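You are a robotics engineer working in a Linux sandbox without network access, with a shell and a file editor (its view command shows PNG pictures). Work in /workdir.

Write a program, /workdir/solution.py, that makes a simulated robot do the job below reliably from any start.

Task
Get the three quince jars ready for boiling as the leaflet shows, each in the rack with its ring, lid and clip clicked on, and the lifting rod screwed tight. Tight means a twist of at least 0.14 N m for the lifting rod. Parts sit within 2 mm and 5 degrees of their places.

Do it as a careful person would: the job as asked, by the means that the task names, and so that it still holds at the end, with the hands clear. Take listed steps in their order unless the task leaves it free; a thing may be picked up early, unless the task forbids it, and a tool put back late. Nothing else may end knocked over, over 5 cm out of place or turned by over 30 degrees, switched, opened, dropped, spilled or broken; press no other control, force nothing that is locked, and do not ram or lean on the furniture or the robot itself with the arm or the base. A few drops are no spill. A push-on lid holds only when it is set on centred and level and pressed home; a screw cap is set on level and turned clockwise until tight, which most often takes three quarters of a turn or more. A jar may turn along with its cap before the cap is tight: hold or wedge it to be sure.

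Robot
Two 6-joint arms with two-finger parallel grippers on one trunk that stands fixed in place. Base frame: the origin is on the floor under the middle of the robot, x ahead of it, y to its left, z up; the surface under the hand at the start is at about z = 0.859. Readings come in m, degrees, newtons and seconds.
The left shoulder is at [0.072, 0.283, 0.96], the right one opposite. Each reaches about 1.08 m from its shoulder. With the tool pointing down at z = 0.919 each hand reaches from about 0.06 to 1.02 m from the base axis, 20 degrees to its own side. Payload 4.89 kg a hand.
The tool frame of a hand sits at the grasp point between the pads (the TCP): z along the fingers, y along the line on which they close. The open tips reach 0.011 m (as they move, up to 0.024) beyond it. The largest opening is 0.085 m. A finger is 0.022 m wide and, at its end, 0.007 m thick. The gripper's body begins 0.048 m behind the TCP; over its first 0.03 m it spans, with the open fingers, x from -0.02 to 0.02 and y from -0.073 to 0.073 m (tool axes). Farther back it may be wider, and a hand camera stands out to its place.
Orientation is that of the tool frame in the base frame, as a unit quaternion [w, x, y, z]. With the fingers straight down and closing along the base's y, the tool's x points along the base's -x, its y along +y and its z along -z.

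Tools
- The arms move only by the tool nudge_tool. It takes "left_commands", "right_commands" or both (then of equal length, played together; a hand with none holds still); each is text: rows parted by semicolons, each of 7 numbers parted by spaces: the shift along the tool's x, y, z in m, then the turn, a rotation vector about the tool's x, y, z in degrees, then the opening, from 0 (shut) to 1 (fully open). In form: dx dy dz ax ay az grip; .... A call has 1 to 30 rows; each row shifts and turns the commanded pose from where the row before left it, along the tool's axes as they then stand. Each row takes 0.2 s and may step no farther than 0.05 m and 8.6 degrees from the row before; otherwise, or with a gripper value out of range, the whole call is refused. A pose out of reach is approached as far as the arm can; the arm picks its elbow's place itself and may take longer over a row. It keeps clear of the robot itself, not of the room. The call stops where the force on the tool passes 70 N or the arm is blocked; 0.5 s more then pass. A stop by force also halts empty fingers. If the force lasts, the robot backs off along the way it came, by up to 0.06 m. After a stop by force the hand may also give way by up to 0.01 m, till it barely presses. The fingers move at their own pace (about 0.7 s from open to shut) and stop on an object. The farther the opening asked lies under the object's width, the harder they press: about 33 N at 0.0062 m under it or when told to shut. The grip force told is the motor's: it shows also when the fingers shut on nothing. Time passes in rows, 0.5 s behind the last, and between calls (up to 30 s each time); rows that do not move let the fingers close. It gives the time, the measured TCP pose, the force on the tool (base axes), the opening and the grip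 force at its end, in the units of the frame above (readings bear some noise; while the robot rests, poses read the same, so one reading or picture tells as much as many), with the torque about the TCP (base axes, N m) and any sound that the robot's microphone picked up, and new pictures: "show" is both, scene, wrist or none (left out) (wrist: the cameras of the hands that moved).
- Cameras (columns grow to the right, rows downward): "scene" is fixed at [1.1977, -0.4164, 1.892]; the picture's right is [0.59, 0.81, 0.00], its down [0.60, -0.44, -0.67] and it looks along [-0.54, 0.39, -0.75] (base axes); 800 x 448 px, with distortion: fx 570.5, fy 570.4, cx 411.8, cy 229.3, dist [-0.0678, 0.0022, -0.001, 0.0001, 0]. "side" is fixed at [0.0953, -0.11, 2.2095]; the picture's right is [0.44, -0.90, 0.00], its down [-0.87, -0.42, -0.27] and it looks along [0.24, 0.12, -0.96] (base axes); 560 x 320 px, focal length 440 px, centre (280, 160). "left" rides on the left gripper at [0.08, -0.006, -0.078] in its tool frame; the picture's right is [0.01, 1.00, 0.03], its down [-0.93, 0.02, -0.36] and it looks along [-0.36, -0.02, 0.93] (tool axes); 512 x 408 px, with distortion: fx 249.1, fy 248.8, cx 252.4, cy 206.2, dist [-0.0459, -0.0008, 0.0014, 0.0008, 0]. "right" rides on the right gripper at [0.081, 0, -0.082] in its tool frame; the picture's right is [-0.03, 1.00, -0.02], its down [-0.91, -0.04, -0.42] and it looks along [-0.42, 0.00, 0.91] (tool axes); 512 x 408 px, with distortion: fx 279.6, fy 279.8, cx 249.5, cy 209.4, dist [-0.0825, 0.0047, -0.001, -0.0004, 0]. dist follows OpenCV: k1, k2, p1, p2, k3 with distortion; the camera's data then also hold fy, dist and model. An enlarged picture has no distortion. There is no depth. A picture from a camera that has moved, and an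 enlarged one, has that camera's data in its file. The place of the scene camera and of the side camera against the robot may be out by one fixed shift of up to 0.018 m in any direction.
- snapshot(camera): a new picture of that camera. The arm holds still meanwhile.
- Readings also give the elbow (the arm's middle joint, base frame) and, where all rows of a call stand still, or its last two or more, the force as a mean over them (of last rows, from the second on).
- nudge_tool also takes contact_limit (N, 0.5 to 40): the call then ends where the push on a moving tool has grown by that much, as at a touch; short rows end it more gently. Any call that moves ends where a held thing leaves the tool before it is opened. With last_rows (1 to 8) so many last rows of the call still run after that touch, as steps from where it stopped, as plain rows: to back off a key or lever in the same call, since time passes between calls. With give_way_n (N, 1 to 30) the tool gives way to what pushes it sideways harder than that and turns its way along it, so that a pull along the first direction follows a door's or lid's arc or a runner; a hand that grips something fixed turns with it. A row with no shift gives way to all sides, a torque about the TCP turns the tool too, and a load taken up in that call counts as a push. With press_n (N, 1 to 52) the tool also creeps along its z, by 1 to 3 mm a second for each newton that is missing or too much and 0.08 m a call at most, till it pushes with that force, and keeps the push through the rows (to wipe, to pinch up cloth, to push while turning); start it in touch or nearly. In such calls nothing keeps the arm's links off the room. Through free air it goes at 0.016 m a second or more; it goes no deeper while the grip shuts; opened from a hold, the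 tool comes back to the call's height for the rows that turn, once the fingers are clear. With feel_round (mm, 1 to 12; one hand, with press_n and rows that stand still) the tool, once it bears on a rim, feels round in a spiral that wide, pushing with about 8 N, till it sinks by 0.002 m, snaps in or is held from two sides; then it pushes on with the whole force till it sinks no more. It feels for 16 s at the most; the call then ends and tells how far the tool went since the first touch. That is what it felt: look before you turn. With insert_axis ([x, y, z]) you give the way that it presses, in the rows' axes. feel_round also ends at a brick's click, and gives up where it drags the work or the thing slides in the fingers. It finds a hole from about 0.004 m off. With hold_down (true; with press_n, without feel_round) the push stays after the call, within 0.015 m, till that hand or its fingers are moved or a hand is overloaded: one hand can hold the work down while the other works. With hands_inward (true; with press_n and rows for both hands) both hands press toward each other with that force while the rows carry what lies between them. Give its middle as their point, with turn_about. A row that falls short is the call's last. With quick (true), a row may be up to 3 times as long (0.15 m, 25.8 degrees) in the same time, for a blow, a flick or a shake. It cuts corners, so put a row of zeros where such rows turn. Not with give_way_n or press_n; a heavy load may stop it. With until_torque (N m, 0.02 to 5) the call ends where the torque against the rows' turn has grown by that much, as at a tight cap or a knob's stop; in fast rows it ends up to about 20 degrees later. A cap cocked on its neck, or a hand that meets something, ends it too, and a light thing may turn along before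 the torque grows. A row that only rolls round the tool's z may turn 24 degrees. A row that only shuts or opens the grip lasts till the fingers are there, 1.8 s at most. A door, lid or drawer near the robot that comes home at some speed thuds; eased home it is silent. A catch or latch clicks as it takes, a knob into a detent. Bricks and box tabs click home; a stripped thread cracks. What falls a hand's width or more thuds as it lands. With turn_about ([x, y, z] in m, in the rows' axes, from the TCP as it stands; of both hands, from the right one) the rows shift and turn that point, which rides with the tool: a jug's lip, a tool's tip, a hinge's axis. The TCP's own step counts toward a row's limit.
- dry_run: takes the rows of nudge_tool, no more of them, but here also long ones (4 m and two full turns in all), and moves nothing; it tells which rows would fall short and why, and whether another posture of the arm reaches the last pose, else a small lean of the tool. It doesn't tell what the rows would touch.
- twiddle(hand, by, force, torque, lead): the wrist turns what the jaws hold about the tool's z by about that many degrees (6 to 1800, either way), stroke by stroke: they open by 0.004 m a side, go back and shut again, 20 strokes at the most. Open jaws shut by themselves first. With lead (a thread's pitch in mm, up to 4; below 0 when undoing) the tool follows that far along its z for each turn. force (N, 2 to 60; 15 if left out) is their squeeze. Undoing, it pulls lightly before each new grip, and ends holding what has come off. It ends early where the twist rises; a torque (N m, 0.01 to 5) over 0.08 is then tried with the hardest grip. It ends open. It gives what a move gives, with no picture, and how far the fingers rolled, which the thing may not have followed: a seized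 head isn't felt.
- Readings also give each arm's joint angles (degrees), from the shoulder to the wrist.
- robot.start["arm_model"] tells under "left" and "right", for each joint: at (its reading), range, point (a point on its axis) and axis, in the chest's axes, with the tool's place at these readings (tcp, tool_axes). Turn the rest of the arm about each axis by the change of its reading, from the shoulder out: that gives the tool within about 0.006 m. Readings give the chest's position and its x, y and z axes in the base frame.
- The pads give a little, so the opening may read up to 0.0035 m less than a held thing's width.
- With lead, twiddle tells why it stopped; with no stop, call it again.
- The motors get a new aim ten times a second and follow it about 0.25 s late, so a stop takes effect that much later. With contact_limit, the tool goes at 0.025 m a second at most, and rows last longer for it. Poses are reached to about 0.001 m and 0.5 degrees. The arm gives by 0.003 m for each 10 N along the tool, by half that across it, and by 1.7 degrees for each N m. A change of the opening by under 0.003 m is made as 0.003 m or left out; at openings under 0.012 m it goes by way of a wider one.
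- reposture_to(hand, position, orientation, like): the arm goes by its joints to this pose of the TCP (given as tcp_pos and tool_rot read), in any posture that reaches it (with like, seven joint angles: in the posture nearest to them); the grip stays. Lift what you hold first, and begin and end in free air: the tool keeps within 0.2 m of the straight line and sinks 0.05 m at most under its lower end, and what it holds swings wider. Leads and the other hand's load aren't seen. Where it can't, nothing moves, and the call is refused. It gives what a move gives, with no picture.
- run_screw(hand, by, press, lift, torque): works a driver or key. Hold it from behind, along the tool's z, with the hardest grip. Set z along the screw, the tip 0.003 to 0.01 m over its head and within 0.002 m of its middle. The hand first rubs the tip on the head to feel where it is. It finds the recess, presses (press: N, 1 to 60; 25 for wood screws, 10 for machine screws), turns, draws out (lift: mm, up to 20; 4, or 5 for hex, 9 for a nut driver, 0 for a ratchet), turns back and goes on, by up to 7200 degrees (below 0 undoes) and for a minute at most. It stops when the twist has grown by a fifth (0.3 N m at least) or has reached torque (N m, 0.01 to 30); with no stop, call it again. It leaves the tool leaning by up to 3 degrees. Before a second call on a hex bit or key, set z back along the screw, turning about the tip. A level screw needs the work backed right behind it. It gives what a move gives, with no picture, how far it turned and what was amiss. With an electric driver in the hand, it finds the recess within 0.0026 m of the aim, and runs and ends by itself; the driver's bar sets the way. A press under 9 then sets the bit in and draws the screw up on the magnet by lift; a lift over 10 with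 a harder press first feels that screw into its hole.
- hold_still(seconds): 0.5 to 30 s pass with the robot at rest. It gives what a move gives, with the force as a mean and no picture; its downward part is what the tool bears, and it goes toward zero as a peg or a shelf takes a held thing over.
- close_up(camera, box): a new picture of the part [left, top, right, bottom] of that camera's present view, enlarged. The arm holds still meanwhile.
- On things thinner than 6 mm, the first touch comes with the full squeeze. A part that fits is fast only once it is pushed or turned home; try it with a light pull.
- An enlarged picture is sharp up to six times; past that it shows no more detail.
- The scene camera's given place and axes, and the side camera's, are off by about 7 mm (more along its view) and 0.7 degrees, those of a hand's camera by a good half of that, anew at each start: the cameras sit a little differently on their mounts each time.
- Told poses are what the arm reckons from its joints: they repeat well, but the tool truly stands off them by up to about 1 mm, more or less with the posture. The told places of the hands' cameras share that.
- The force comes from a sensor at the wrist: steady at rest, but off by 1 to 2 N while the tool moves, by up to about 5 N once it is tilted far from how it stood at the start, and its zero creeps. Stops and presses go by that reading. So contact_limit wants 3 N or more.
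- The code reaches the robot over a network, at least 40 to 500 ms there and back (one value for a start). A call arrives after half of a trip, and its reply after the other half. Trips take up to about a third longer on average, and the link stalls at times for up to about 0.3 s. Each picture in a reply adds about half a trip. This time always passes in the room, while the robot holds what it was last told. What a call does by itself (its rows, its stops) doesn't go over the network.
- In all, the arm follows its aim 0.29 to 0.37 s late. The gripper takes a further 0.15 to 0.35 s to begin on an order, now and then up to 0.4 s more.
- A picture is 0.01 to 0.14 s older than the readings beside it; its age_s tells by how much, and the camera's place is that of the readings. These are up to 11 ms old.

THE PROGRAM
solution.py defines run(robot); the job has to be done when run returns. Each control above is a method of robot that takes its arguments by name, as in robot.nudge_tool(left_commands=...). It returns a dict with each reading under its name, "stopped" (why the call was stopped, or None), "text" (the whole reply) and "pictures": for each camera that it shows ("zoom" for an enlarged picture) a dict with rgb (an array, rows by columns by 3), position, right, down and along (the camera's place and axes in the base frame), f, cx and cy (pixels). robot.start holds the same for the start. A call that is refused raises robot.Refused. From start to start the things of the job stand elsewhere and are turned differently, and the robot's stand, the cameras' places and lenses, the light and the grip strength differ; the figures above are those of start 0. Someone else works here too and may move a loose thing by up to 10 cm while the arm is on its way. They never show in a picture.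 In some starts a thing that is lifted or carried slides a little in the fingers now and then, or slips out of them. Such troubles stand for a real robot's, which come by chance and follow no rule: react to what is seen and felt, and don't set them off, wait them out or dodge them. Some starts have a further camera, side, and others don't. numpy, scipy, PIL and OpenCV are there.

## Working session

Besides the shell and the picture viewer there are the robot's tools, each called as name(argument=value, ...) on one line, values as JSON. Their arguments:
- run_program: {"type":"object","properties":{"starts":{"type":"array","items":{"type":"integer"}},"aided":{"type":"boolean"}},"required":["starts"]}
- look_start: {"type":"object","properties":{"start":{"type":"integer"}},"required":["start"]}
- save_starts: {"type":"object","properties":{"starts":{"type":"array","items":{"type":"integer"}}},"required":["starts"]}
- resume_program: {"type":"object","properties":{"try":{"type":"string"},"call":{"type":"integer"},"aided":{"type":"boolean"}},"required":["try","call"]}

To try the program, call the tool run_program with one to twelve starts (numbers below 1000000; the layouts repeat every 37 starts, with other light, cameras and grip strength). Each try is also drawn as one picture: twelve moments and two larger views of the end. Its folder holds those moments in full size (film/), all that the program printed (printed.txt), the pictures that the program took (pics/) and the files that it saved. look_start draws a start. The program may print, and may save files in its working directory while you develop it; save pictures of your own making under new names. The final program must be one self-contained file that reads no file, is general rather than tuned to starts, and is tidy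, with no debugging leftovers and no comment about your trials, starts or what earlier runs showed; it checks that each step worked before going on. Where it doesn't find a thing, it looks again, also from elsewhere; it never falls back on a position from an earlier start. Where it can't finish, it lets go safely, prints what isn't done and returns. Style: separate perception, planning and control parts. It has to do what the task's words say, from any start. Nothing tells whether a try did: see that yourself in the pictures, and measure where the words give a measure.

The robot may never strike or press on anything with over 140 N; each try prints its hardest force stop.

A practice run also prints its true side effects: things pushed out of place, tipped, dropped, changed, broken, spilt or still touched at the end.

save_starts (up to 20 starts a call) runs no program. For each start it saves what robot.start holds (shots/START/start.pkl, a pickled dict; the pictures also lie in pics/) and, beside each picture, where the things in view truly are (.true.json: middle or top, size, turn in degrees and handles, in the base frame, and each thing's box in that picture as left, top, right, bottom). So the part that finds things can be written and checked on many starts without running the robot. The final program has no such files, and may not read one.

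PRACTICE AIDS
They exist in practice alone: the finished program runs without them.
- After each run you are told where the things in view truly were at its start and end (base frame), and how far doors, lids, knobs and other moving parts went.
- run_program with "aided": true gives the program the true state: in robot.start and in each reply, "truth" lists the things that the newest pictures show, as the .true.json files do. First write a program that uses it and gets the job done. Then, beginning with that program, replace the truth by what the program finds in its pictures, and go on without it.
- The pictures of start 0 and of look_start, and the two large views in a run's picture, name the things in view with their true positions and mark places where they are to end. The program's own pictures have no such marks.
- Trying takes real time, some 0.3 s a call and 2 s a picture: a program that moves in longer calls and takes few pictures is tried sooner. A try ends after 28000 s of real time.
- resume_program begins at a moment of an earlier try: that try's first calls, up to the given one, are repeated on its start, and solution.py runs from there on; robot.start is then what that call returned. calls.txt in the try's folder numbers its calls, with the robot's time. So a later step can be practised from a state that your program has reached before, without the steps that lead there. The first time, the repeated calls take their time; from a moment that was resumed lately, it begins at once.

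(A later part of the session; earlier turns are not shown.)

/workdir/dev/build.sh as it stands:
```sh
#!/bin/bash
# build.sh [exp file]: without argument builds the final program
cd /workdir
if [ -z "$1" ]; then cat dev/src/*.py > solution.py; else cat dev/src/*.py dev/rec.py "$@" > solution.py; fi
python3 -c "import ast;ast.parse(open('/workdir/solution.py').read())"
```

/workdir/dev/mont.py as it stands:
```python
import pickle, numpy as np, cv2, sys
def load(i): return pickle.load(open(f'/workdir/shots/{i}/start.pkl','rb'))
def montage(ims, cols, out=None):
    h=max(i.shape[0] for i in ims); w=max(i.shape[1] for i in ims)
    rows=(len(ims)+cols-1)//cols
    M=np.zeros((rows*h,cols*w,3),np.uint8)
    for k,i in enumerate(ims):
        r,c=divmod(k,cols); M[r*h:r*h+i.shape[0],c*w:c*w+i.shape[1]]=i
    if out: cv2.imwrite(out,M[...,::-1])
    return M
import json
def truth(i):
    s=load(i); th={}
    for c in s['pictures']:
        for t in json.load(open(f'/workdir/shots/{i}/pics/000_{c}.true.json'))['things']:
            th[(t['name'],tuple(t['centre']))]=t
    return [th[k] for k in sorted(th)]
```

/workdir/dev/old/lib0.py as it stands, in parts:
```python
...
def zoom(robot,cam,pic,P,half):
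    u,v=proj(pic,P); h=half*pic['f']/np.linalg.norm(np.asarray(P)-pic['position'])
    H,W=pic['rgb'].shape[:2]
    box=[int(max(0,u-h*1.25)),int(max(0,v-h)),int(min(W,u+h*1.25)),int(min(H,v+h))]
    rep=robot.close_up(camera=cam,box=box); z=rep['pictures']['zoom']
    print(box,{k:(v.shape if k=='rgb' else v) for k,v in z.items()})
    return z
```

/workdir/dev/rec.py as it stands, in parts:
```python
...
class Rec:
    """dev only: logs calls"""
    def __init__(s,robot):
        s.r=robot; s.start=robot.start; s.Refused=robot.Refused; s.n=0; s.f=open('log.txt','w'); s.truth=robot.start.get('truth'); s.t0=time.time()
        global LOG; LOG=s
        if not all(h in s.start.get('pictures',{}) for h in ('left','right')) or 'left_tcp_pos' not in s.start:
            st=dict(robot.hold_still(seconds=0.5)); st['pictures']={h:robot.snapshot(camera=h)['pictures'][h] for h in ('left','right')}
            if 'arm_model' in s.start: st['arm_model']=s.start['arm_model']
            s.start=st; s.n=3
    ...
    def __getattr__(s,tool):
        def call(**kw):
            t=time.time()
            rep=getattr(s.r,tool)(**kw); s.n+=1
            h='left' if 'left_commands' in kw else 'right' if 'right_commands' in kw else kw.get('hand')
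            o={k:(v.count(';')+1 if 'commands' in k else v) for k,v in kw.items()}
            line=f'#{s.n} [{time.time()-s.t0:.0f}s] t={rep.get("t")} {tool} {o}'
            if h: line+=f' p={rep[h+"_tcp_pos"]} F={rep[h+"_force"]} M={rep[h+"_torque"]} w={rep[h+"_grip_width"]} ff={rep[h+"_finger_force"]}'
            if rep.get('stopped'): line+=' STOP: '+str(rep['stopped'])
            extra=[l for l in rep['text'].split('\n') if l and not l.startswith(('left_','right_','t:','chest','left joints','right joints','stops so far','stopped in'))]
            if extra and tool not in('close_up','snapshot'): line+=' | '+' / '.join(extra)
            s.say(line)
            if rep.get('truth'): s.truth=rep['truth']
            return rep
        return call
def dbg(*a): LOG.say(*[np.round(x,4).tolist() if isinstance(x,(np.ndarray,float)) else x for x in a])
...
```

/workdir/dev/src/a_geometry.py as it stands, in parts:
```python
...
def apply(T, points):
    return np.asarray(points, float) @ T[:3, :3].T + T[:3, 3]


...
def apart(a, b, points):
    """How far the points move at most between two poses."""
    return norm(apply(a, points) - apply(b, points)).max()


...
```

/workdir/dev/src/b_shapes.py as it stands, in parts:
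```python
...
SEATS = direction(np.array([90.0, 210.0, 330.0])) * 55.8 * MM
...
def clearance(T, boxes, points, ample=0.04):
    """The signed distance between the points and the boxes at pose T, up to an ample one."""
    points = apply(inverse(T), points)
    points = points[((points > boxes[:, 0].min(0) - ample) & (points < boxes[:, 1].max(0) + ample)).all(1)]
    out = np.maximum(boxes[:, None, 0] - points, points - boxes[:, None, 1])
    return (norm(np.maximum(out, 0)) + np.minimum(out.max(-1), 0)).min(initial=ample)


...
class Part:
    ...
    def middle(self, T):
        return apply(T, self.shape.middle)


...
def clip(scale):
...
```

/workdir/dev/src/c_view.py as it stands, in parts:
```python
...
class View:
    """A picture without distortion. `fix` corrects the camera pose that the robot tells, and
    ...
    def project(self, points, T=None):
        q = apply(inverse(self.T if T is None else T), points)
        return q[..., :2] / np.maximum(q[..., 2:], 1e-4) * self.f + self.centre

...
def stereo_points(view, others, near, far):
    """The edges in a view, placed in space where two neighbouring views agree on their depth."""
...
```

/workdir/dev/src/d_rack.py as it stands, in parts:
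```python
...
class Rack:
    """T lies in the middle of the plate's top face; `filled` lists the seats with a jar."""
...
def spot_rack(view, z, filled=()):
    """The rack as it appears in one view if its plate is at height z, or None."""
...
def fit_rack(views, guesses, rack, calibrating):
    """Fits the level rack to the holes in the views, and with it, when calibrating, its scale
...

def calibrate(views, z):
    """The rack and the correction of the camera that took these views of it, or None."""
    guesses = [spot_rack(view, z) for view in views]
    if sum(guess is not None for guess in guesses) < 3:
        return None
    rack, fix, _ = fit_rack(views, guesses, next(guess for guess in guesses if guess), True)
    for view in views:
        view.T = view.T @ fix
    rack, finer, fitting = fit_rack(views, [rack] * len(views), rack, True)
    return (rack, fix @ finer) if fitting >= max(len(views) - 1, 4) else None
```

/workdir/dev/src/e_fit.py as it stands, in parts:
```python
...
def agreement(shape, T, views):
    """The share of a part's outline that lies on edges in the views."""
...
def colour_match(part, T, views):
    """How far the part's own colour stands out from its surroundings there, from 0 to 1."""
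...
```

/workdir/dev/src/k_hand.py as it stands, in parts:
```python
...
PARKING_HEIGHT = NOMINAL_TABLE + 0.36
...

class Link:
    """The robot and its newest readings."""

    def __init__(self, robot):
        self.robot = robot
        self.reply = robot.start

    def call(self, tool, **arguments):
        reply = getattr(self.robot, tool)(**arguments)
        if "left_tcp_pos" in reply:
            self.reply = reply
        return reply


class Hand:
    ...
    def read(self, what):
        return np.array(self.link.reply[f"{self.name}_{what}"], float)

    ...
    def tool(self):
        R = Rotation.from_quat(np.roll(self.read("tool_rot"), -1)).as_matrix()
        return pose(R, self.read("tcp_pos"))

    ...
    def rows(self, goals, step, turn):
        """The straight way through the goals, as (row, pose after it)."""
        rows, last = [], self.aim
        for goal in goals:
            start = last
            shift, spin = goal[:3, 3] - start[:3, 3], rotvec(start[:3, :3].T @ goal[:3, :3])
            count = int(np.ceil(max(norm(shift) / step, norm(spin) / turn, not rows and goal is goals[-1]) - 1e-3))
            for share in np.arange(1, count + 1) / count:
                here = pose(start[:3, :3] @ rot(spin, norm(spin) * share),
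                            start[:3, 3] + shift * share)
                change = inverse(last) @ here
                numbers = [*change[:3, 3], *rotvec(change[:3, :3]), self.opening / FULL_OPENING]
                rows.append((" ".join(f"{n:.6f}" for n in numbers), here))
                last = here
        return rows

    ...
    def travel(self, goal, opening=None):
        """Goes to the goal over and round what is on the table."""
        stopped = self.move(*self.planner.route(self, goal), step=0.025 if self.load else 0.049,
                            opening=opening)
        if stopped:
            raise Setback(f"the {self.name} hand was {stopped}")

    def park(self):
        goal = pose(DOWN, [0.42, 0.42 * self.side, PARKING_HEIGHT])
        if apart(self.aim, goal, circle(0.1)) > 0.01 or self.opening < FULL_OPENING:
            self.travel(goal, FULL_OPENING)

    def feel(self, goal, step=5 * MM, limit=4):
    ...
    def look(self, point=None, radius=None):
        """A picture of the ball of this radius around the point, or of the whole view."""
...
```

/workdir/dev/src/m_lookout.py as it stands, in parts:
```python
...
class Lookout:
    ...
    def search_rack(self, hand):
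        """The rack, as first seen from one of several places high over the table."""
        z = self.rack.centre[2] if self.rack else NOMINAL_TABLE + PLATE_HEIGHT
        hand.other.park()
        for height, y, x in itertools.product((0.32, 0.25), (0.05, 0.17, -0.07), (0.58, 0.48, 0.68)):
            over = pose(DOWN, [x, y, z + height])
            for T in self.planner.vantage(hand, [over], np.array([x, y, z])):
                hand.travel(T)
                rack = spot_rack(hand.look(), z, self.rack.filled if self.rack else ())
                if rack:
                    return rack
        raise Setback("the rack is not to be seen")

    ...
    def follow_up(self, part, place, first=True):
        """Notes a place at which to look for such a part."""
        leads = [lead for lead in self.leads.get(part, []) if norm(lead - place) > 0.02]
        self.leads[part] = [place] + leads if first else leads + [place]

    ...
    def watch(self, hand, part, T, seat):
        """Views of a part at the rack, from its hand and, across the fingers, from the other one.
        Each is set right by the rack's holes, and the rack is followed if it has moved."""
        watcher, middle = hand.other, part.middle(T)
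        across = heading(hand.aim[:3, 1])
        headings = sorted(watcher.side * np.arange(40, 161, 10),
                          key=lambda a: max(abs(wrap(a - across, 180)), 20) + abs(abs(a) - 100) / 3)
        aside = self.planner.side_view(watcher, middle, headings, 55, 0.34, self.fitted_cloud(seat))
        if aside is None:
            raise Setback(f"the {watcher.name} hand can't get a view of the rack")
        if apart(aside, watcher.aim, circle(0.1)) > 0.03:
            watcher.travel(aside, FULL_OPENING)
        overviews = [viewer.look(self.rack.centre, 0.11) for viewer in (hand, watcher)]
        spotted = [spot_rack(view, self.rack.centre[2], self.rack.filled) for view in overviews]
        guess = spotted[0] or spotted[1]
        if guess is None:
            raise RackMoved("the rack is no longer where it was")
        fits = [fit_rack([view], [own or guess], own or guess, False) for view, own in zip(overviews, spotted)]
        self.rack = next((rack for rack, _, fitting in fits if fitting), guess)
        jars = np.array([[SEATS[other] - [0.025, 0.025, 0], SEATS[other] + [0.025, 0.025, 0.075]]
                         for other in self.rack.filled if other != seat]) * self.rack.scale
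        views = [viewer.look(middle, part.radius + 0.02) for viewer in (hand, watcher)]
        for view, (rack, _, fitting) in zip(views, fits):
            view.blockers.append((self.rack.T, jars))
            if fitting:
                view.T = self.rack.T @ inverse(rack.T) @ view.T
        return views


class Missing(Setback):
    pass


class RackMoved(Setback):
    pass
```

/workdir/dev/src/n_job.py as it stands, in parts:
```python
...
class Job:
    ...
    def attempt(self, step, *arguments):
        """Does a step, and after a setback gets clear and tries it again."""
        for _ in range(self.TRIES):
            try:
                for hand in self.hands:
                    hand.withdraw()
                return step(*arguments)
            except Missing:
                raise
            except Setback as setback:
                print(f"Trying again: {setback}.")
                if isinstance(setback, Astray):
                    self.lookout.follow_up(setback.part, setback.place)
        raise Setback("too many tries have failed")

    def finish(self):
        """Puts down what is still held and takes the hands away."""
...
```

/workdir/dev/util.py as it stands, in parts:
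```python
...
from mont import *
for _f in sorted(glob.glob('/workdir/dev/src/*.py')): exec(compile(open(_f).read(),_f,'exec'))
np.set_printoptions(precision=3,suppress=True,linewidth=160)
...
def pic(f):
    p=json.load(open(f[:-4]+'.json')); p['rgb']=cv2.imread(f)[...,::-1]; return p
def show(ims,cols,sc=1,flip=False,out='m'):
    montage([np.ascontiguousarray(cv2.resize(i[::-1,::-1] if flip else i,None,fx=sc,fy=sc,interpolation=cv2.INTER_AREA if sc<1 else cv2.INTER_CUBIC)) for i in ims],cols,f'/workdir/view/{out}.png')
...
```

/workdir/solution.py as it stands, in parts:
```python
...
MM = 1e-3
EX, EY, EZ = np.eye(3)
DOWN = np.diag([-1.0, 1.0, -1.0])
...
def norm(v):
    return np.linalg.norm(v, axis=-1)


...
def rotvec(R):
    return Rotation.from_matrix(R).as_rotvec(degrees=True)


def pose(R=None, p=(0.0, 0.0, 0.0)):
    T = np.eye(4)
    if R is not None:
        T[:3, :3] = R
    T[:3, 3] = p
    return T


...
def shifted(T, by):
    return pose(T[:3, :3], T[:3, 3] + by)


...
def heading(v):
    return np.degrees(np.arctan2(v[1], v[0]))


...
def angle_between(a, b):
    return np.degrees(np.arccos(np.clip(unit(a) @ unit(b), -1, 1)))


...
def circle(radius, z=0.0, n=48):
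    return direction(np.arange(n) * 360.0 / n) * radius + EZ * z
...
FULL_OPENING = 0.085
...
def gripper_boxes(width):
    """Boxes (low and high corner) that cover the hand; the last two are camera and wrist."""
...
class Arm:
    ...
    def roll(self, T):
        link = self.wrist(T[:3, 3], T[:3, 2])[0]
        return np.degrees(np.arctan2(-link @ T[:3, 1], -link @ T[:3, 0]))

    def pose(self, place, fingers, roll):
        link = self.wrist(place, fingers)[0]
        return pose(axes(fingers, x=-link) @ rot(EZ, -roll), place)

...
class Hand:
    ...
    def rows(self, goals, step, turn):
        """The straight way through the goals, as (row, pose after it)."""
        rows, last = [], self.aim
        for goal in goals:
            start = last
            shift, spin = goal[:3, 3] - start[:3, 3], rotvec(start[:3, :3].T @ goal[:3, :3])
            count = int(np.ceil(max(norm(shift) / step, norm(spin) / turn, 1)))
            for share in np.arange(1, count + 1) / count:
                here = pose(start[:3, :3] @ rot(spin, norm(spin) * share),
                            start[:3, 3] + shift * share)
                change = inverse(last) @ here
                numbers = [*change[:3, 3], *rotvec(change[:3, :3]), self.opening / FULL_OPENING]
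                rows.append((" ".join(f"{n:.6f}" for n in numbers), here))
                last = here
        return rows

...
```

```bash
cd /workdir && python3 - <<'E'
def sub(p,*pairs):
    p='/workdir/dev/src/'+p; s=open(p).read()
    for a,b in zip(pairs[::2],pairs[1::2]):
        assert s.count(a)==1,(p,a,s.count(a)); s=s.replace(a,b)
    open(p,'w').write(s)
open('/workdir/dev/ed.py','w').write('''def sub(p,*pairs):
    p=p if p.startswith('/') else '/workdir/dev/src/'+p; s=open(p).read()
    for a,b in zip(pairs[::2],pairs[1::2]):
        assert s.count(a)==1,(p,a,s.count(a)); s=s.replace(a,b)
    open(p,'w').write(s)
def span(p,a,b,new):
    """replace from a up to (not including) b"""
    p=p if p.startswith('/') else '/workdir/dev/src/'+p; s=open(p).read(); assert s.count(a)==1,(p,a,s.count(a))
    i=s.index(a); j=s.index(b,i+1) if b else len(s); open(p,'w').write(s[:i]+new+s[j:])
''')
sub('k_hand.py','norm(spin) / turn, not rows and goal is goals[-1]) - 1e-3))','norm(spin) / turn, 1)))',
'''class Link:''','''class Missing(Setback):
    """A part was not found, however wide the search."""


class RackMoved(Setback):
    """The rack has to be looked for again."""


class Link:''',
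'''        goal = pose(DOWN, [0.42, 0.42 * self.side, PARKING_HEIGHT])
        if apart(self.aim, goal, circle(0.1)) > 0.01 or self.opening < FULL_OPENING:
            self.travel(goal, FULL_OPENING)
''','''        """Makes room for the other hand."""
        goal = pose(DOWN, [0.42, 0.42 * self.side, PARKING_HEIGHT])
        if self.load:
            self.travel(pose(self.aim[:3, :3], [min(self.aim[0, 3], 0.6), 0.36 * self.side, self.aim[2, 3]]))
        elif apart(self.aim, goal, circle(0.1)) > 0.01 or self.opening < FULL_OPENING:
            self.travel(goal, FULL_OPENING)
''')
sub('d_rack.py','''def calibrate(views, z):''','''def refit_rack(view, guess, known):
    """The rack of known size as this view has it near the guess, or None."""
    rack, _, fitting = fit_rack([view], [guess], Rack(guess.T, known.scale, known.filled), False)
    return rack if fitting else None


def calibrate(views, z):''')
sub('m_lookout.py','''        fits = [fit_rack([view], [own or guess], own or guess, False) for view, own in zip(overviews, spotted)]
        self.rack = next((rack for rack, _, fitting in fits if fitting), guess)
''','''        fits = [refit_rack(view, own or guess, self.rack) for view, own in zip(overviews, spotted)]
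        self.rack = fits[0] or fits[1] or self.rack
''','for view, (rack, _, fitting) in zip(views, fits):','for view, rack in zip(views, fits):','            if fitting:','            if rack:',
'''class Missing(Setback):
    pass


class RackMoved(Setback):
    pass


''','',
'''                rack = spot_rack(hand.look(), z, self.rack.filled if self.rack else ())
''','''                view = hand.look()
                rack = spot_rack(view, z, self.rack.filled if self.rack else ())
                if rack and self.rack:
                    rack = refit_rack(view, rack, self.rack)
''')
sub('n_job.py','''                    self.lookout.follow_up(setback.part, setback.place)
''','''                    self.lookout.follow_up(setback.part, setback.place)
                if isinstance(setback, RackMoved):
                    self.lookout.rack = self.lookout.search_rack(min(self.hands, key=lambda hand: bool(hand.load)))
''')
sub('/../rec.py'[1:],'''            if rep.get('truth'): s.truth=rep['truth']
''','''            if rep.get('truth'): s.truth=rep['truth']; s.truths=(getattr(s,'truths',[])+[rep['truth']])[-2:]
''')
E
cat > dev/dbg.py <<'E'


NAMES={'jar':'bottling jar','lid':'glass lid','ring':'rubber ring','rod':'lifting rod','clip':'spring clip'}
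RECS=[]
def slim(v): return {k:x for k,x in v.__dict__.items() if k not in('rgb','free','edges')}
def note(kind,views=(),**kw):
    RECS.append(dict(kind=kind,n=LOG.n,views=[slim(v) for v in views],scale=JOB.lookout.rack and JOB.lookout.rack.scale,table=JOB.planner.table,**kw))
    pickle.dump(RECS,open('recs.pkl','wb'))
def true_of(part,T):
    L=[t for tt in getattr(LOG,'truths',[])[::-1] for t in tt if t['name']==NAMES[part.name]]
    return min(L,key=lambda t:norm(np.array(t['centre'])-part.middle(T))) if L else None
def vs(part,T):
    t=true_of(part,T); s=f'at {np.round(part.middle(T),3).tolist()} tilt {angle_between(T[:3,2],EZ):.0f} yaw {heading(T[:3,0]):.0f}'
    return s+(f' ERR {np.round((part.middle(T)-t["centre"])/MM,1).tolist()} true tilt {t["tilt"]} yaw {t["yaw"]:.0f}' if t else '')
def hook(cls,name):
    def deco(f):
        old=cls[name] if isinstance(cls,dict) else getattr(cls,name)
        new=lambda *a,**k:f(old,*a,**k)
        cls.__setitem__(name,new) if isinstance(cls,dict) else setattr(cls,name,new)
    return deco
@hook(Hand,'look')
def _(old,s,*a):
    v=old(s,*a); v.n=LOG.n; return v
@hook(Setback,'__init__')
def _(old,s,*a): old(s,*a); dbg('!! SETBACK',*a)
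@hook(Job,'__init__')
def _(old,s,r):
    global JOB; JOB=s; old(s,r)
@hook(Job,'install')
def _(old,s,part,seat):
    dbg('==',part.name,int(seat),f'call {LOG.n} cpu {time.process_time():.0f}'); L=s.lookout
    note('state',rack=(L.rack.T,L.rack.scale,L.rack.filled),fitted=[(p.name,k,T) for p,k,T in L.fitted],tall=s.planner.tall,fix=[h.fix for h in s.hands],aims=[(h.aim,h.opening) for h in s.hands],leads={p.name:list(v) for p,v in L.leads.items()},todo=len(s.to_do),loaded=any(h.load for h in s.hands))
    return old(s,part,seat)
@hook(Lookout,'inspect')
def _(old,s,part,place):
    dbg('== inspect',part.name,place); r=old(s,part,place)
    if r is None: dbg('== nothing there')
    else: note('sighting',r.views,part=part.name,T=r.T,obstacles=r.obstacles,true=true_of(part,r.T))
    return r
@hook(Lookout,'convincing')
def _(old,s,part,score,T,views):
    dbg('== seen',part.name,f'score {score:.2f}',[round(agreement(part.shape,T,[v]),2).item() for v in views],f'col {colour_match(part,T,views):.2f}',vs(part,T)); note('inspect',views,part=part.name,T=T,score=score,true=true_of(part,T)); return old(s,part,score,T,views)
@hook(Lookout,'confirm')
def _(old,s,g):
    T=old(s,g); dbg('== confirm',np.round((g.part.middle(T)-g.part.middle(g.T))/MM,1)); return T
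@hook(Planner,'grip')
def _(old,s,hand,part,T,obs):
    g,goal,op=old(s,hand,part,T,obs); dbg('== grip',f'cost {g.cost:.1f} placing {g.placing} w {g.width/MM:.0f} open {op/MM:.0f} lean {angle_between(goal[:3,2],-EZ):.0f} roll {hand.arm.roll(goal):.0f} room {clearance(shifted(goal,EZ*.004),gripper_boxes(op),obs)/MM:.1f}'); return g,goal,op
@hook(Planner,'handover')
def _(old,s,giver,*a):
    T,g=old(s,giver,*a); dbg('== handover',T[:3,3],T[:3,2],g.placing); return T,g
@hook(globals(),'fit_held')
def _(old,shape,T0,tool,views):
    score,T=old(shape,T0,tool,views); part=[h.load.part for h in JOB.hands if h.load][0]
    dbg('== held',f'score {score:.2f}',[round(float(agreement(shape,T,[v])),2) for v in views],'d',np.round((part.middle(T)-part.middle(T0))@tool[:3,:3]/MM,1),np.round(rotvec(T[:3,:3]@T0[:3,:3].T)@tool[:3,:3],1),vs(part,T)); note('held',views,part=part.name,T=T,T0=T0,tool=tool,score=score,true=true_of(part,T)); return score,T
@hook(globals(),'spot_rack')
def _(old,view,z,filled=()):
    r=old(view,z,filled); note('spot',[view],z=z,filled=filled,T=r and r.T,known=JOB.lookout.rack and JOB.lookout.rack.T)
    if r is None: dbg('-- no rack in',view.n)
    return r
@hook(globals(),'refit_rack')
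def _(old,view,guess,known):
    r=old(view,guess,known); dbg('-- rack',view.n,r and np.round((r.centre-known.centre)/MM,1)); return r
@hook(Job,'lower')
def _(old,*a,**k):
    r=old(*a,**k); dbg('== lowered, high by',round(r/MM,1)); return r
@hook(Job,'judge')
def _(old,s,part,seat,score,T,level,place,views):
    t=true_of(part,place)
    dbg('== SEATED',part.name,f'free {score:.2f}',np.round((part.middle(T)-part.middle(place))/MM,1),f'{angle_between(T[:3,2],EZ):.0f}deg level {agreement(part.shape,level,views):.2f}',np.round((level-place)[:2,3]/MM,1),'| place',vs(part,place)); note('seated',views,part=part.name,T=T,place=place,true=t)
    return old(s,part,seat,score,T,level,place,views)
@hook(globals(),'run')
def _(old,robot): old(Rec(robot))
E
dev/build.sh dev/dbg.py && python3 -c "import solution" && python3 -m pyflakes solution.py 2>/dev/null | head
```

```text
(no output)
```

run_program(starts=[0,29], aided=true)

```text
start 0: the program crashed; ended at 4 s after 2 calls; force stops 0; side effects: none; picture: runs/014_start0/film.png
truly, at the start (base frame, m): bottling rack middle [0.544, 0.114, 0.873], turned 170.0 degrees; bottling jar middle [0.539, 0.372, 0.906], turned 119.0 degrees; rubber ring middle [0.608, -0.068, 0.879], turned 179.0 degrees; glass lid middle [0.528, -0.053, 0.877], turned 16.0 degrees; bottling jar middle [0.612, 0.476, 0.906], turned -76.0 degrees; rubber ring middle [0.603, -0.16, 0.879], turned 176.0 degrees; glass lid middle [0.532, -0.145, 0.877], turned 50.0 degrees; bottling jar middle [0.535, 0.295, 0.906], turned -152.0 degrees; rubber ring middle [0.599, -0.252, 0.879], turned -4.0 degrees; glass lid middle [0.419, -0.252, 0.877], turned 151.0 degrees; spring clip middle [0.459, 0.454, 0.876], turned 142.0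 degrees; spring clip middle [0.685, 0.492, 0.876], turned 170.0 degrees; spring clip middle [0.524, 0.523, 0.871], turned 177.0 degrees; lifting rod middle [0.46, 0.303, 0.876], turned -115.0 degrees; bottling rack right board middle [0.535, -0.155, 0.868], turned -94.0 degrees; bottling rack left board middle [0.588, 0.383, 0.879], turned -85.0 degrees
truly, at the end (base frame, m): bottling rack middle [0.544, 0.114, 0.873], turned 170.0 degrees; bottling jar middle [0.539, 0.372, 0.906], turned 119.0 degrees; rubber ring middle [0.608, -0.068, 0.879], turned 179.0 degrees; glass lid middle [0.528, -0.053, 0.877], turned 16.0 degrees; bottling jar middle [0.612, 0.476, 0.906], turned -76.0 degrees; rubber ring middle [0.603, -0.16, 0.879], turned 176.0 degrees; glass lid middle [0.532, -0.145, 0.877], turned 50.0 degrees; bottling jar middle [0.535, 0.295, 0.906], turned -152.0 degrees; rubber ring middle [0.599, -0.252, 0.879], turned -4.0 degrees; glass lid middle [0.419, -0.252, 0.877], turned 151.0 degrees; spring clip middle [0.459, 0.454, 0.876], turned 142.0 degrees; spring clip middle [0.685, 0.492, 0.876], turned 170.0 degrees; spring clip middle [0.524, 0.523, 0.871], turned 177.0 degrees; lifting rod middle [0.46, 0.303, 0.876], turned -115.0 degrees; bottling rack right board middle [0.535, -0.155, 0.868], turned -94.0 degrees; bottling rack leaflet middle [0.817, -0.039, 0.991], turned -95.0 degrees
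  self.attempt(self.lookout.scan_room)
    ~~~~~~~~~~~~^^^^^^^^^^^^^^^^^^^^^^^^
  File "solution.py", line 1523, in attempt
    return step(*arguments)
  File "solution.py", line 1289, in scan_room
    hand.move(pose(hand.aim[:3, :3], [*hand.aim[:2, 3], PARKING_HEIGHT]))
    ~~~~~~~~~^^^^^^^^^^^^^^^^^^^^^^^^^^^^^^^^^^^^^^^^^^^^^^^^^^^^^^^^^^^^
  File "solution.py", line 1174, in move
    stopped = self.link.call("nudge_tool", **commands, **options)["stopped"]
              ~~~~~~~~~~~~~~^^^^^^^^^^^^^^^^^^^^^^^^^^^^^^^^^^^^^
  File "solution.py", line 1107, in call
    reply = getattr(self.robot, tool)(**arguments)
  File "solution.py", line 1751, in call
    if rep.get('truth'): s.truth=rep['truth']; s.truths=(getattr(s,'truths',[])+[rep['truth']])[-2:]
                                                         ~~~~~~~~~~~~~~~~~~~~~~^~~~~~~~~~~~~~~
TypeError: unsupported operand type(s) for +: 'function' and 'list'

During handling of the above exception, another exception occurred:

Traceback (most recent call last):
  File "solution.py", line 1776, in <lambda>
    new=lambda *a,**k:f(old,*a,**k)
                      ~^^^^^^^^^^^^
  File "solution.py", line 1831, in _
    def _(old,robot): old(Rec(robot))
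                      ~~~^^^^^^^^^^^^
  File "solution.py", line 1721, in run
    job.finish()
    ~~~~~~~~~~^^
  File "solution.py", line 1541, in finish
    hand.park()
    ~~~~~~~~~^^
  File "solution.py", line 1203, in park
    self.travel(goal, FULL_OPENING)
    ~~~~~~~~~~~^^^^^^^^^^^^^^^^^^^^
  File "solution.py", line 1192, in travel
    stopped = self.move(*self.planner.route(self, goal), step=0.025 if self.load else 0.049,
  File "solution.py", line 1174, in move
    stopped = self.link.call("nudge_tool", **commands, **options)["stopped"]
              ~~~~~~~~~~~~~~^^^^^^^^^^^^^^^^^^^^^^^^^^^^^^^^^^^^^
  File "solution.py", line 1107, in call
    reply = getattr(self.robot, tool)(**arguments)
  File "solution.py", line 1751, in call
    if rep.get('truth'): s.truth=rep['truth']; s.truths=(getattr(s,'truths',[])+[rep['truth']])[-2:]
                                                         ~~~~~~~~~~~~~~~~~~~~~~^~~~~~~~~~~~~~~
TypeError: unsupported operand type(s) for +: 'function' and 'list'

start 29: the program crashed; ended at 4 s after 2 calls; force stops 0; side effects: none; picture: runs/014_start29/film.png
truly, at the start (base frame, m): bottling rack middle [0.489, 0.015, 0.884], turned -102.0 degrees; bottling jar middle [0.382, 0.333, 0.917], turned -135.0 degrees; rubber ring middle [0.556, -0.182, 0.891], turned -15.0 degrees; glass lid middle [0.442, -0.129, 0.888], turned -173.0 degrees; bottling jar middle [0.631, 0.404, 0.917], turned -143.0 degrees; rubber ring middle [0.542, -0.27, 0.891], turned -10.0 degrees; glass lid middle [0.35, -0.257, 0.888], turned 76.0 degrees; bottling jar middle [0.597, 0.253, 0.917], turned 58.0 degrees; rubber ring middle [0.53, -0.35, 0.891], turned -180.0 degrees; glass lid middle [0.413, -0.362, 0.888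], turned -69.0 degrees; spring clip middle [0.584, 0.342, 0.887], turned -46.0 degrees; spring clip middle [0.415, 0.233, 0.887], turned 13.0 degrees; spring clip middle [0.512, 0.221, 0.903], turned 74.0 degrees; lifting rod middle [0.503, 0.405, 0.893], turned 14.0 degrees; bottling rack left board middle [0.518, 0.303, 0.89], turned -106.0 degrees; hazelnut cup middle [0.659, -0.467, 0.907], turned -122.0 degrees
truly, at the end (base frame, m): bottling rack middle [0.489, 0.015, 0.884], turned -102.0 degrees; bottling jar middle [0.382, 0.333, 0.917], turned -135.0 degrees; rubber ring middle [0.556, -0.182, 0.891], turned -15.0 degrees; glass lid middle [0.442, -0.129, 0.888], turned -173.0 degrees; bottling jar middle [0.631, 0.404, 0.917], turned -143.0 degrees; rubber ring middle [0.542, -0.27, 0.891], turned -10.0 degrees; glass lid middle [0.35, -0.257, 0.888], turned 76.0 degrees; bottling jar middle [0.597, 0.253, 0.917], turned 58.0 degrees; rubber ring middle [0.53, -0.35, 0.891], turned -180.0 degrees; glass lid middle [0.413, -0.362, 0.888], turned -69.0 degrees; spring clip middle [0.584, 0.342, 0.887], turned -46.0 degrees; spring clip middle [0.415, 0.233, 0.887], turned 13.0 degrees; spring clip middle [0.512, 0.221, 0.903], turned 74.0 degrees; lifting rod middle [0.503, 0.405, 0.893], turned 14.0 degrees; hazelnut cup middle [0.659, -0.467, 0.907], turned -122.0 degrees; bottling rack right board middle [0.482, -0.256, 0.879], turned -101.0 degrees
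  self.attempt(self.lookout.scan_room)
    ~~~~~~~~~~~~^^^^^^^^^^^^^^^^^^^^^^^^
  File "solution.py", line 1523, in attempt
    return step(*arguments)
  File "solution.py", line 1289, in scan_room
    hand.move(pose(hand.aim[:3, :3], [*hand.aim[:2, 3], PARKING_HEIGHT]))
    ~~~~~~~~~^^^^^^^^^^^^^^^^^^^^^^^^^^^^^^^^^^^^^^^^^^^^^^^^^^^^^^^^^^^^
  File "solution.py", line 1174, in move
    stopped = self.link.call("nudge_tool", **commands, **options)["stopped"]
              ~~~~~~~~~~~~~~^^^^^^^^^^^^^^^^^^^^^^^^^^^^^^^^^^^^^
  File "solution.py", line 1107, in call
    reply = getattr(self.robot, tool)(**arguments)
  File "solution.py", line 1751, in call
    if rep.get('truth'): s.truth=rep['truth']; s.truths=(getattr(s,'truths',[])+[rep['truth']])[-2:]
                                                         ~~~~~~~~~~~~~~~~~~~~~~^~~~~~~~~~~~~~~
TypeError: unsupported operand type(s) for +: 'function' and 'list'

During handling of the above exception, another exception occurred:

Traceback (most recent call last):
  File "solution.py", line 1776, in <lambda>
    new=lambda *a,**k:f(old,*a,**k)
                      ~^^^^^^^^^^^^
  File "solution.py", line 1831, in _
    def _(old,robot): old(Rec(robot))
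                      ~~~^^^^^^^^^^^^
  File "solution.py", line 1721, in run
    job.finish()
    ~~~~~~~~~~^^
  File "solution.py", line 1541, in finish
    hand.park()
    ~~~~~~~~~^^
  File "solution.py", line 1203, in park
    self.travel(goal, FULL_OPENING)
    ~~~~~~~~~~~^^^^^^^^^^^^^^^^^^^^
  File "solution.py", line 1192, in travel
    stopped = self.move(*self.planner.route(self, goal), step=0.025 if self.load else 0.049,
  File "solution.py", line 1174, in move
    stopped = self.link.call("nudge_tool", **commands, **options)["stopped"]
              ~~~~~~~~~~~~~~^^^^^^^^^^^^^^^^^^^^^^^^^^^^^^^^^^^^^
  File "solution.py", line 1107, in call
    reply = getattr(self.robot, tool)(**arguments)
  File "solution.py", line 1751, in call
    if rep.get('truth'): s.truth=rep['truth']; s.truths=(getattr(s,'truths',[])+[rep['truth']])[-2:]
                                                         ~~~~~~~~~~~~~~~~~~~~~~^~~~~~~~~~~~~~~
TypeError: unsupported operand type(s) for +: 'function' and 'list'
```

```bash
cd /workdir && python3 - <<'E'
import sys; sys.path.insert(0,'dev')
from ed import *
sub('/workdir/dev/rec.py',"s.t0=time.time()\n","s.t0=time.time(); s.truths=[]\n","(getattr(s,'truths',[])+","(s.truths+")
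sub('/workdir/dev/dbg.py',"def _(old,robot): old(Rec(robot))",'''def _(old,robot):
    import traceback
    try: old(Rec(robot))
    except Exception: dbg(traceback.format_exc()); print('CRASH',[l for l in traceback.format_exc().split('\\n') if '^^' not in l][-4:])
@hook(Job,'work')
def _(old,s):
    if LOG.start.get('t',0)<1: return old(s)
    run_,call=json.load(open('/workdir/dev/resume.json')); R=[r for r in pickle.load(open(f'/workdir/runs/{run_}/recs.pkl','rb')) if r['kind']=='state' and r['n']==call][0]
    L=s.lookout; L.rack=Rack(*R['rack']); s.planner.table=R['table']; s.planner.tall=R['tall']; parts={k.__name__:k(L.rack.scale) for k in set(s.to_do)}
    L.fitted=[(parts[n],k,T) for n,k,T in R['fitted']]
    for h,f,(a,o) in zip(s.hands,R['fix'],R['aims']): h.fix=f; h.aim=a; h.opening=o
    tr=LOG.snapshot(camera='scene')['truth']
    for n,p in parts.items(): L.leads[p]=R['leads'].get(n) or [np.array(t['centre']) for t in tr if t['name']==NAMES[n] and norm((t['centre']-L.rack.centre)[:2])>.09]
    seats=list(np.argsort(-apply(L.rack.T,SEATS)[:,0]))*4+[STUD]; del s.to_do[:-R['todo']]
    while s.to_do:
        s.felt=s.felt[:0]; s.attempt(s.install,parts[s.to_do[0].__name__],seats[-len(s.to_do)]); del s.to_do[0]''')
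E
dev/build.sh dev/dbg.py && python3 -c "import solution"
```

```text
(no output)
```

run_program(starts=[29], aided=true)

```text
start 29: the program ran to its end; ended at 560 s after 354 calls; force stops 0; side effects: none; picture: runs/015_start29/film.png
truly, at the start (base frame, m): bottling rack middle [0.489, 0.015, 0.884], turned -102.0 degrees; bottling jar middle [0.382, 0.333, 0.917], turned -135.0 degrees; rubber ring middle [0.556, -0.182, 0.891], turned -15.0 degrees; glass lid middle [0.442, -0.129, 0.888], turned -173.0 degrees; bottling jar middle [0.631, 0.404, 0.917], turned -143.0 degrees; rubber ring middle [0.542, -0.27, 0.891], turned -10.0 degrees; glass lid middle [0.35, -0.257, 0.888], turned 76.0 degrees; bottling jar middle [0.597, 0.253, 0.917], turned 58.0 degrees; rubber ring middle [0.53, -0.35, 0.891], turned -180.0 degrees; glass lid middle [0.413, -0.362, 0.888], turned -69.0 degrees; spring clip middle [0.584, 0.342, 0.887], turned -46.0 degrees; spring clip middle [0.415, 0.233, 0.887], turned 13.0 degrees; spring clip middle [0.512, 0.221, 0.903], turned 74.0 degrees; lifting rod middle [0.503, 0.405, 0.893], turned 14.0 degrees; bottling rack left board middle [0.518, 0.303, 0.89], turned -106.0 degrees; hazelnut cup middle [0.659, -0.467, 0.907], turned -122.0 degrees
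truly, at the end (base frame, m): bottling rack middle [0.489, 0.015, 0.884], turned -102.0 degrees; bottling jar middle [0.543, 0.004, 0.913], turned -118.0 degrees; rubber ring middle [0.556, -0.182, 0.891], turned -15.0 degrees; glass lid middle [0.442, -0.129, 0.888], turned -173.0 degrees; bottling jar middle [0.471, 0.068, 0.913], turned 180.0 degrees; rubber ring middle [0.542, -0.27, 0.891], turned -10.0 degrees; glass lid middle [0.35, -0.257, 0.888], turned 76.0 degrees; bottling jar middle [0.597, 0.253, 0.917], turned 58.0 degrees; rubber ring middle [0.53, -0.35, 0.891], turned -180.0 degrees; glass lid middle [0.413, -0.362, 0.888], turned -69.0 degrees; spring clip middle [0.584, 0.342, 0.887], turned -46.0 degrees; spring clip middle [0.415, 0.233, 0.887], turned 13.0 degrees; spring clip middle [0.512, 0.221, 0.903], turned 74.0 degrees; lifting rod middle [0.503, 0.405, 0.893], turned 14.0 degrees; bottling rack left board middle [0.518, 0.303, 0.89], turned -106.0 degrees; bottling rack right board middle [0.482, -0.256, 0.879], turned -101.0 degrees
Trying again: there is no room to grip the jar.
Trying again: there is no room to grip the jar.
Trying again: there is no room to grip the jar.
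Trying again: there is no room to grip the jar.
Trying again: there is no room to grip the jar.
Trying again: there is no room to grip the jar.
Trying again: there is no room to grip the jar.
Trying again: there is no room to grip the jar.
Trying again: there is no room to grip the jar.
Giving up: too many tries have failed.
Not fitted: jar, ring, ring, ring, lid, lid, lid, clip, clip, clip, rod
```

```bash
cd /workdir && grep -v '^#' runs/015_start29/log.txt | cut -c1-200 | head -60; tail -1 runs/015_start29/log.txt | cut -c1-100
```

```text
-- no rack in 44
== jar 0 call 76 cpu 6
== inspect jar [0.3819, 0.3318, 0.9163]
== seen jar score 0.88 [0.85, 0.77, 0.81, 0.78, 0.8] col 1.00 at [0.382, 0.332, 0.917] tilt 0 yaw -178 ERR [-0.3, -1.2, -0.0] true tilt 0 yaw -135
== grip cost 0.0 placing True w 53 open 69 lean 0 roll -52 room 20.8
== confirm [-0.1, 0.1, 0.0]
-- rack 197 [-0.3, -0.8, -0.5]
-- rack 198 [-0.7, -0.5, -0.9]
== held score 0.80 [0.74, 0.76] d [-0.0, -0.6, -0.5] [-0.1, -0.5, -0.0] at [0.542, 0.003, 1.032] tilt 1 yaw -162 ERR [0.2, -0.7, 0.9] true tilt 1 yaw -118
-- rack 204 [-0.0, 0.3, 0.4]
-- rack 205 [0.0, 0.8, -1.0]
== held score 0.75 [0.72, 0.66] d [-0.1, 0.3, -0.1] [0.1, -0.0, 0.0] at [0.542, 0.003, 0.934] tilt 0 yaw -162 ERR [0.1, -0.4, 0.5] true tilt 0 yaw -118
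== lowered, high by 0.6
-- rack 217 [0.1, 0.1, -0.3]
-- rack 218 [0.0, 0.6, -1.2]
== SEATED jar free 0.74 [0.2, -0.7, -0.1] 0deg level 0.73 [0.2, -0.7] | place at [0.542, 0.003, 0.913] tilt 0 yaw -162 ERR [-0.6, -0.5, -0.1] true tilt 0 yaw -118
== jar 1 call 220 cpu 21
== inspect jar [0.5964, 0.252, 0.9167]
== seen jar score 0.84 [0.79, 0.81, 0.78, 0.75, 0.74] col 1.00 at [0.596, 0.252, 0.917] tilt 0 yaw 0 ERR [-0.6, -0.9, -0.2] true tilt 0 yaw 58
!! SETBACK there is no room to grip the jar
== jar 1 call 231 cpu 23
== inspect jar [0.6309, 0.403, 0.9165]
== seen jar score 0.87 [0.85, 0.77, 0.8, 0.76, 0.79] col 1.00 at [0.631, 0.403, 0.917] tilt 0 yaw -90 ERR [-0.0, -0.8, -0.2] true tilt 0 yaw -143
== grip cost 0.0 placing True w 53 open 69 lean 0 roll 3 room 13.4
== confirm [-0.1, -0.1, 0.0]
-- no rack in 252
-- rack 252 [-0.1, -0.1, -0.0]
-- rack 253 [-0.4, -0.2, -0.3]
== held score 0.79 [0.75, 0.72] d [-0.4, -0.6, -0.3] [-0.0, -0.0, 0.1] at [0.47, 0.067, 1.03] tilt 0 yaw -132 ERR [-0.3, -0.7, 0.2] true tilt 0 yaw 175
-- no rack in 259
-- rack 259 [0.0, -0.3, -0.0]
-- rack 260 [0.1, 0.8, -0.4]
== held score 0.79 [0.78, 0.68] d [-0.3, 0.1, 0.6] [0.1, -0.0, 3.9] at [0.472, 0.067, 0.934] tilt 0 yaw -136 ERR [-0.3, -0.6, 0.1] true tilt 0 yaw 175
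== lowered, high by 0.1
-- rack 269 [-0.1, 0.1, -0.0]
-- rack 270 [0.1, 1.1, -0.3]
== SEATED jar free 0.77 [-0.0, -0.1, -0.2] 0deg level 0.76 [-0.0, -0.1] | place at [0.471, 0.067, 0.913] tilt 0 yaw -132 ERR [0.1, -1.1, -0.2] true tilt 0 yaw 180
== jar 2 call 272 cpu 32
== inspect jar [0.5964, 0.2521, 0.9168]
== seen jar score 0.84 [0.78, 0.82, 0.79, 0.75, 0.73] col 1.00 at [0.597, 0.252, 0.917] tilt 0 yaw 0 ERR [-0.5, -0.7, -0.1] true tilt 0 yaw 58
!! SETBACK there is no room to grip the jar
== jar 2 call 283 cpu 34
== inspect jar [0.5965, 0.2523, 0.9169]
== seen jar score 0.84 [0.78, 0.8, 0.79, 0.77, 0.76] col 1.00 at [0.597, 0.252, 0.917] tilt 0 yaw 45 ERR [-0.4, -0.8, -0.2] true tilt 0 yaw 58
!! SETBACK there is no room to grip the jar
== jar 2 call 293 cpu 37
== inspect jar [0.5966, 0.2522, 0.9168]
== seen jar score 0.85 [0.79, 0.82, 0.77, 0.77, 0.76] col 1.00 at [0.596, 0.252, 0.917] tilt 0 yaw -45 ERR [-0.5, -0.9, -0.3] true tilt 0 yaw 58
!! SETBACK there is no room to grip the jar
== jar 2 call 303 cpu 39
== inspect jar [0.5965, 0.2521, 0.9167]
== seen jar score 0.85 [0.78, 0.81, 0.79, 0.76, 0.78] col 1.00 at [0.596, 0.252, 0.917] tilt 0 yaw 0 ERR [-0.5, -0.9, -0.1] true tilt 0 yaw 58
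!! SETBACK there is no room to grip the jar
== jar 2 call 313 cpu 42
== inspect jar [0.5965, 0.2521, 0.9169]
== seen jar score 0.83 [0.77, 0.81, 0.78, 0.7, 0.74] col 1.00 at [0.596, 0.252, 0.917] tilt 0 yaw 179 ERR [-0.6, -0.8, -0.3] true tilt 0 yaw 58
!! SETBACK there is no room to grip the jar
== jar 2 call 323 cpu 45
== inspect jar [0.5964, 0.2522, 0.9167]
== seen jar score 0.84 [0.79, 0.82, 0.79, 0.76, 0.73] col 1.00 at [0.597, 0.252, 0.917] tilt 0 yaw -139 ERR [-0.5, -0.9, -0.1] true tilt 0 yaw 58
#354 [451s] t=559.9 nudge_tool {'left_commands': 9} p=[0.4189, 0.4184, 1.22] F=[-0.8, -0.4, -0.1] M=
```

```bash
cd /workdir && cat >> dev/util.py <<'E'
def recs(run,*kinds):
    run=glob.glob(f'/workdir/runs/{run}')[0]; R=[r for r in pickle.load(open(run+'/recs.pkl','rb')) if not kinds or r['kind'] in kinds]
    for r in R: r['run']=run
    return R
def views_of(r):
    out=[]
    for d in r['views']:
        v=View.__new__(View); v.__dict__.update(d); v.rgb=np.ascontiguousarray(cv2.imread(f"{r['run']}/pics/{d['n']+1:03d}_zoom.png")[...,::-1]); out.append(v)
    return out
def part_of(r): return globals()[r['part']](r['scale'])
def dots(v,P,col=(255,0,255),im=None):
    im=v.rgb.copy() if im is None else im
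    for q in v.project(P): cv2.circle(im,(int(np.clip(q[0],-9,9999)),int(np.clip(q[1],-9,9999))),1,col,-1)
    return im
E
cat > /tmp/a.py <<'E'
import sys; sys.path.insert(0,'/workdir/dev')
from util import *
R=recs('015_start29'); st=[r for r in R if r['kind']=='state'][1]; r=[r for r in R if r['kind']=='sighting'][1]
m=r['T'][:3,3]; t=st['tall']; print(len(t),(t-m)[norm((t-m)[:,:2])<.1][:20])
o=r['obstacles']; n=(norm((o-m)[:,:2])<.06)&(o[:,2]>m[2]+.04); print(len(o),n.sum(),(o-m)[n][::10])
V=views_of(r); show([dots(v,t,(255,0,0),dots(v,o[o[:,2]>m[2]+.003])) for v in V[:2]],2,1,True)
E
python3 /tmp/a.py
```

```text
2572 [[ 0.006 -0.073  0.296]
 [ 0.005 -0.073  0.302]
 [ 0.006 -0.072  0.296]
 [ 0.007 -0.066  0.299]
 [ 0.008 -0.064  0.299]
 [ 0.008 -0.072  0.3  ]]
3838 8 [[-0.017  0.     0.071]][ WARN:0@0.286] global loadsave.cpp:275 findDecoder imread_('/workdir/runs/015_start29/pics/224_zoom.png'): can't open/read file: check file path/integrity
Traceback (most recent call last):
  File "/tmp/a.py", line 6, in <module>
    V=views_of(r); show([dots(v,t,(255,0,0),dots(v,o[o[:,2]>m[2]+.003])) for v in V[:2]],2,1,True)
  File "/workdir/dev/util.py", line 44, in views_of
    v=View.__new__(View); v.__dict__.update(d); v.rgb=np.ascontiguousarray(cv2.imread(f"{r['run']}/pics/{d['n']+1:03d}_zoom.png")[...,::-1]); out.append(v)
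                                                                           ~~~~~~~~~~~~~~~~~~~~~~~~~~~~~~~~~~~~~~~~~~~~~~~~~~~~~~^^^^^^^^^^
TypeError: 'NoneType' object is not subscriptable
```

View /workdir/view/m.png

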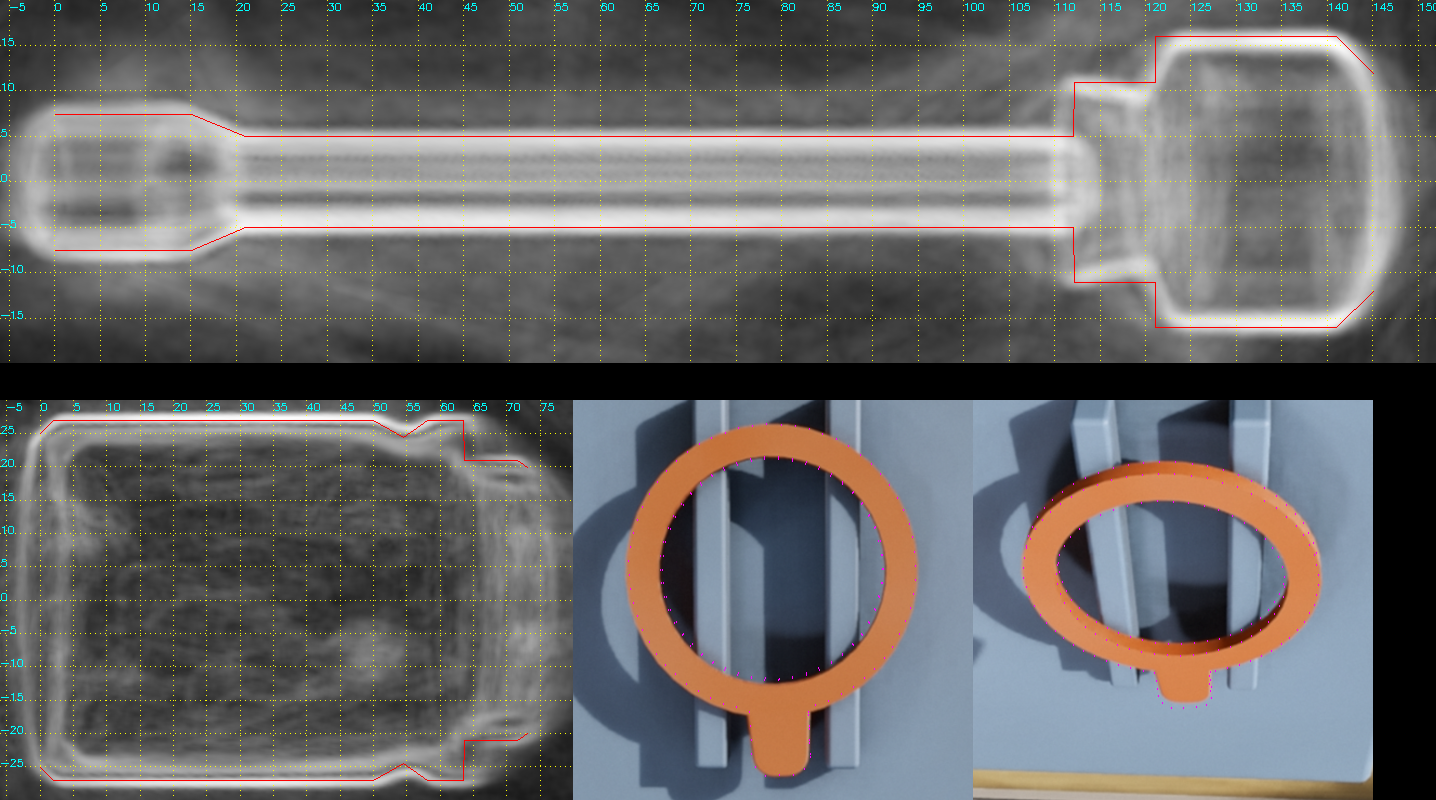

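```bash
cd /workdir && ls runs/015_start29/pics/*.png | wc -l; ls runs/015_start29/pics/*.png | sed 's/.*\///;s/_zoom.png//' | tr '\n' ' '; grep -c close_up runs/015_start29/log.txt; grep close_up runs/015_start29/log.txt | cut -d' ' -f1 | head -24| tr '\n' ' '
cat > /tmp/a.py <<'E'
import sys; sys.path.insert(0,'/workdir/dev')
from util import *
F=sorted(glob.glob('/workdir/runs/015_start29/pics/*zoom.png'))[:18]; V=[View(pic(f)) for f in F]; ims=[]
for i in range(0,18,3):
    P=stereo_points(V[i+1],[V[i],V[i+2]],.18,1); P=P[P[:,2]>.98]; print(len(P),P[P[:,2]>1.16][:3]); ims.append(dots(V[i+1],P[P[:,2]>1.16],(255,0,0),dots(V[i+1],P,(0,255,0))))
show(ims,3,.8,True)
E
python3 /tmp/a.py
```

```text
167
000_left.png 000_right.png 000_scene.png 000_side.png 007 010 012 015 017 019 022 024 026 030 032 035 037 040 042 044 047 049 053 056 058 060 063 066 068 071 073 079 081 084 086 089 091 094 096 099 101 103 105 108 110 112 115 117 119 121 124 126 128 130 133 135 137 139 142 144 146 148 152 154 156 159 161 163 165 167 170 172 174 176 178 181 183 185 187 190 192 194 196 199 201 203 206 208 210 212 216 219 231 232 233 234 239 240 241 242 253 254 255 256 259 261 263 266 268 270 272 274 277 279 282 291 292 293 294 299 300 301 302 309 310 311 312 316 318 320 322 324 326 329 331 333 335 337 339 341 344 346 348 350 352 354 356 359 361 363 365 367 369 371 373 376 378 380 382 384 386 388 391 393 395 397 399 163
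#6 #8 #10 #12 #14 #16 #18 #20 #22 #25 #27 #29 #31 #33 #35 #37 #39 #41 #44 #46 #48 #50 #52 #54 1875 [[0.602 0.179 1.177]
 [0.603 0.18  1.177]
 [0.603 0.182 1.176]]
534 []
16 []
2441 [[ 1.076 -0.602  1.163]
 [ 1.081 -0.6    1.163]
 [ 1.083 -0.596  1.163]]
1233 []
542 []
```

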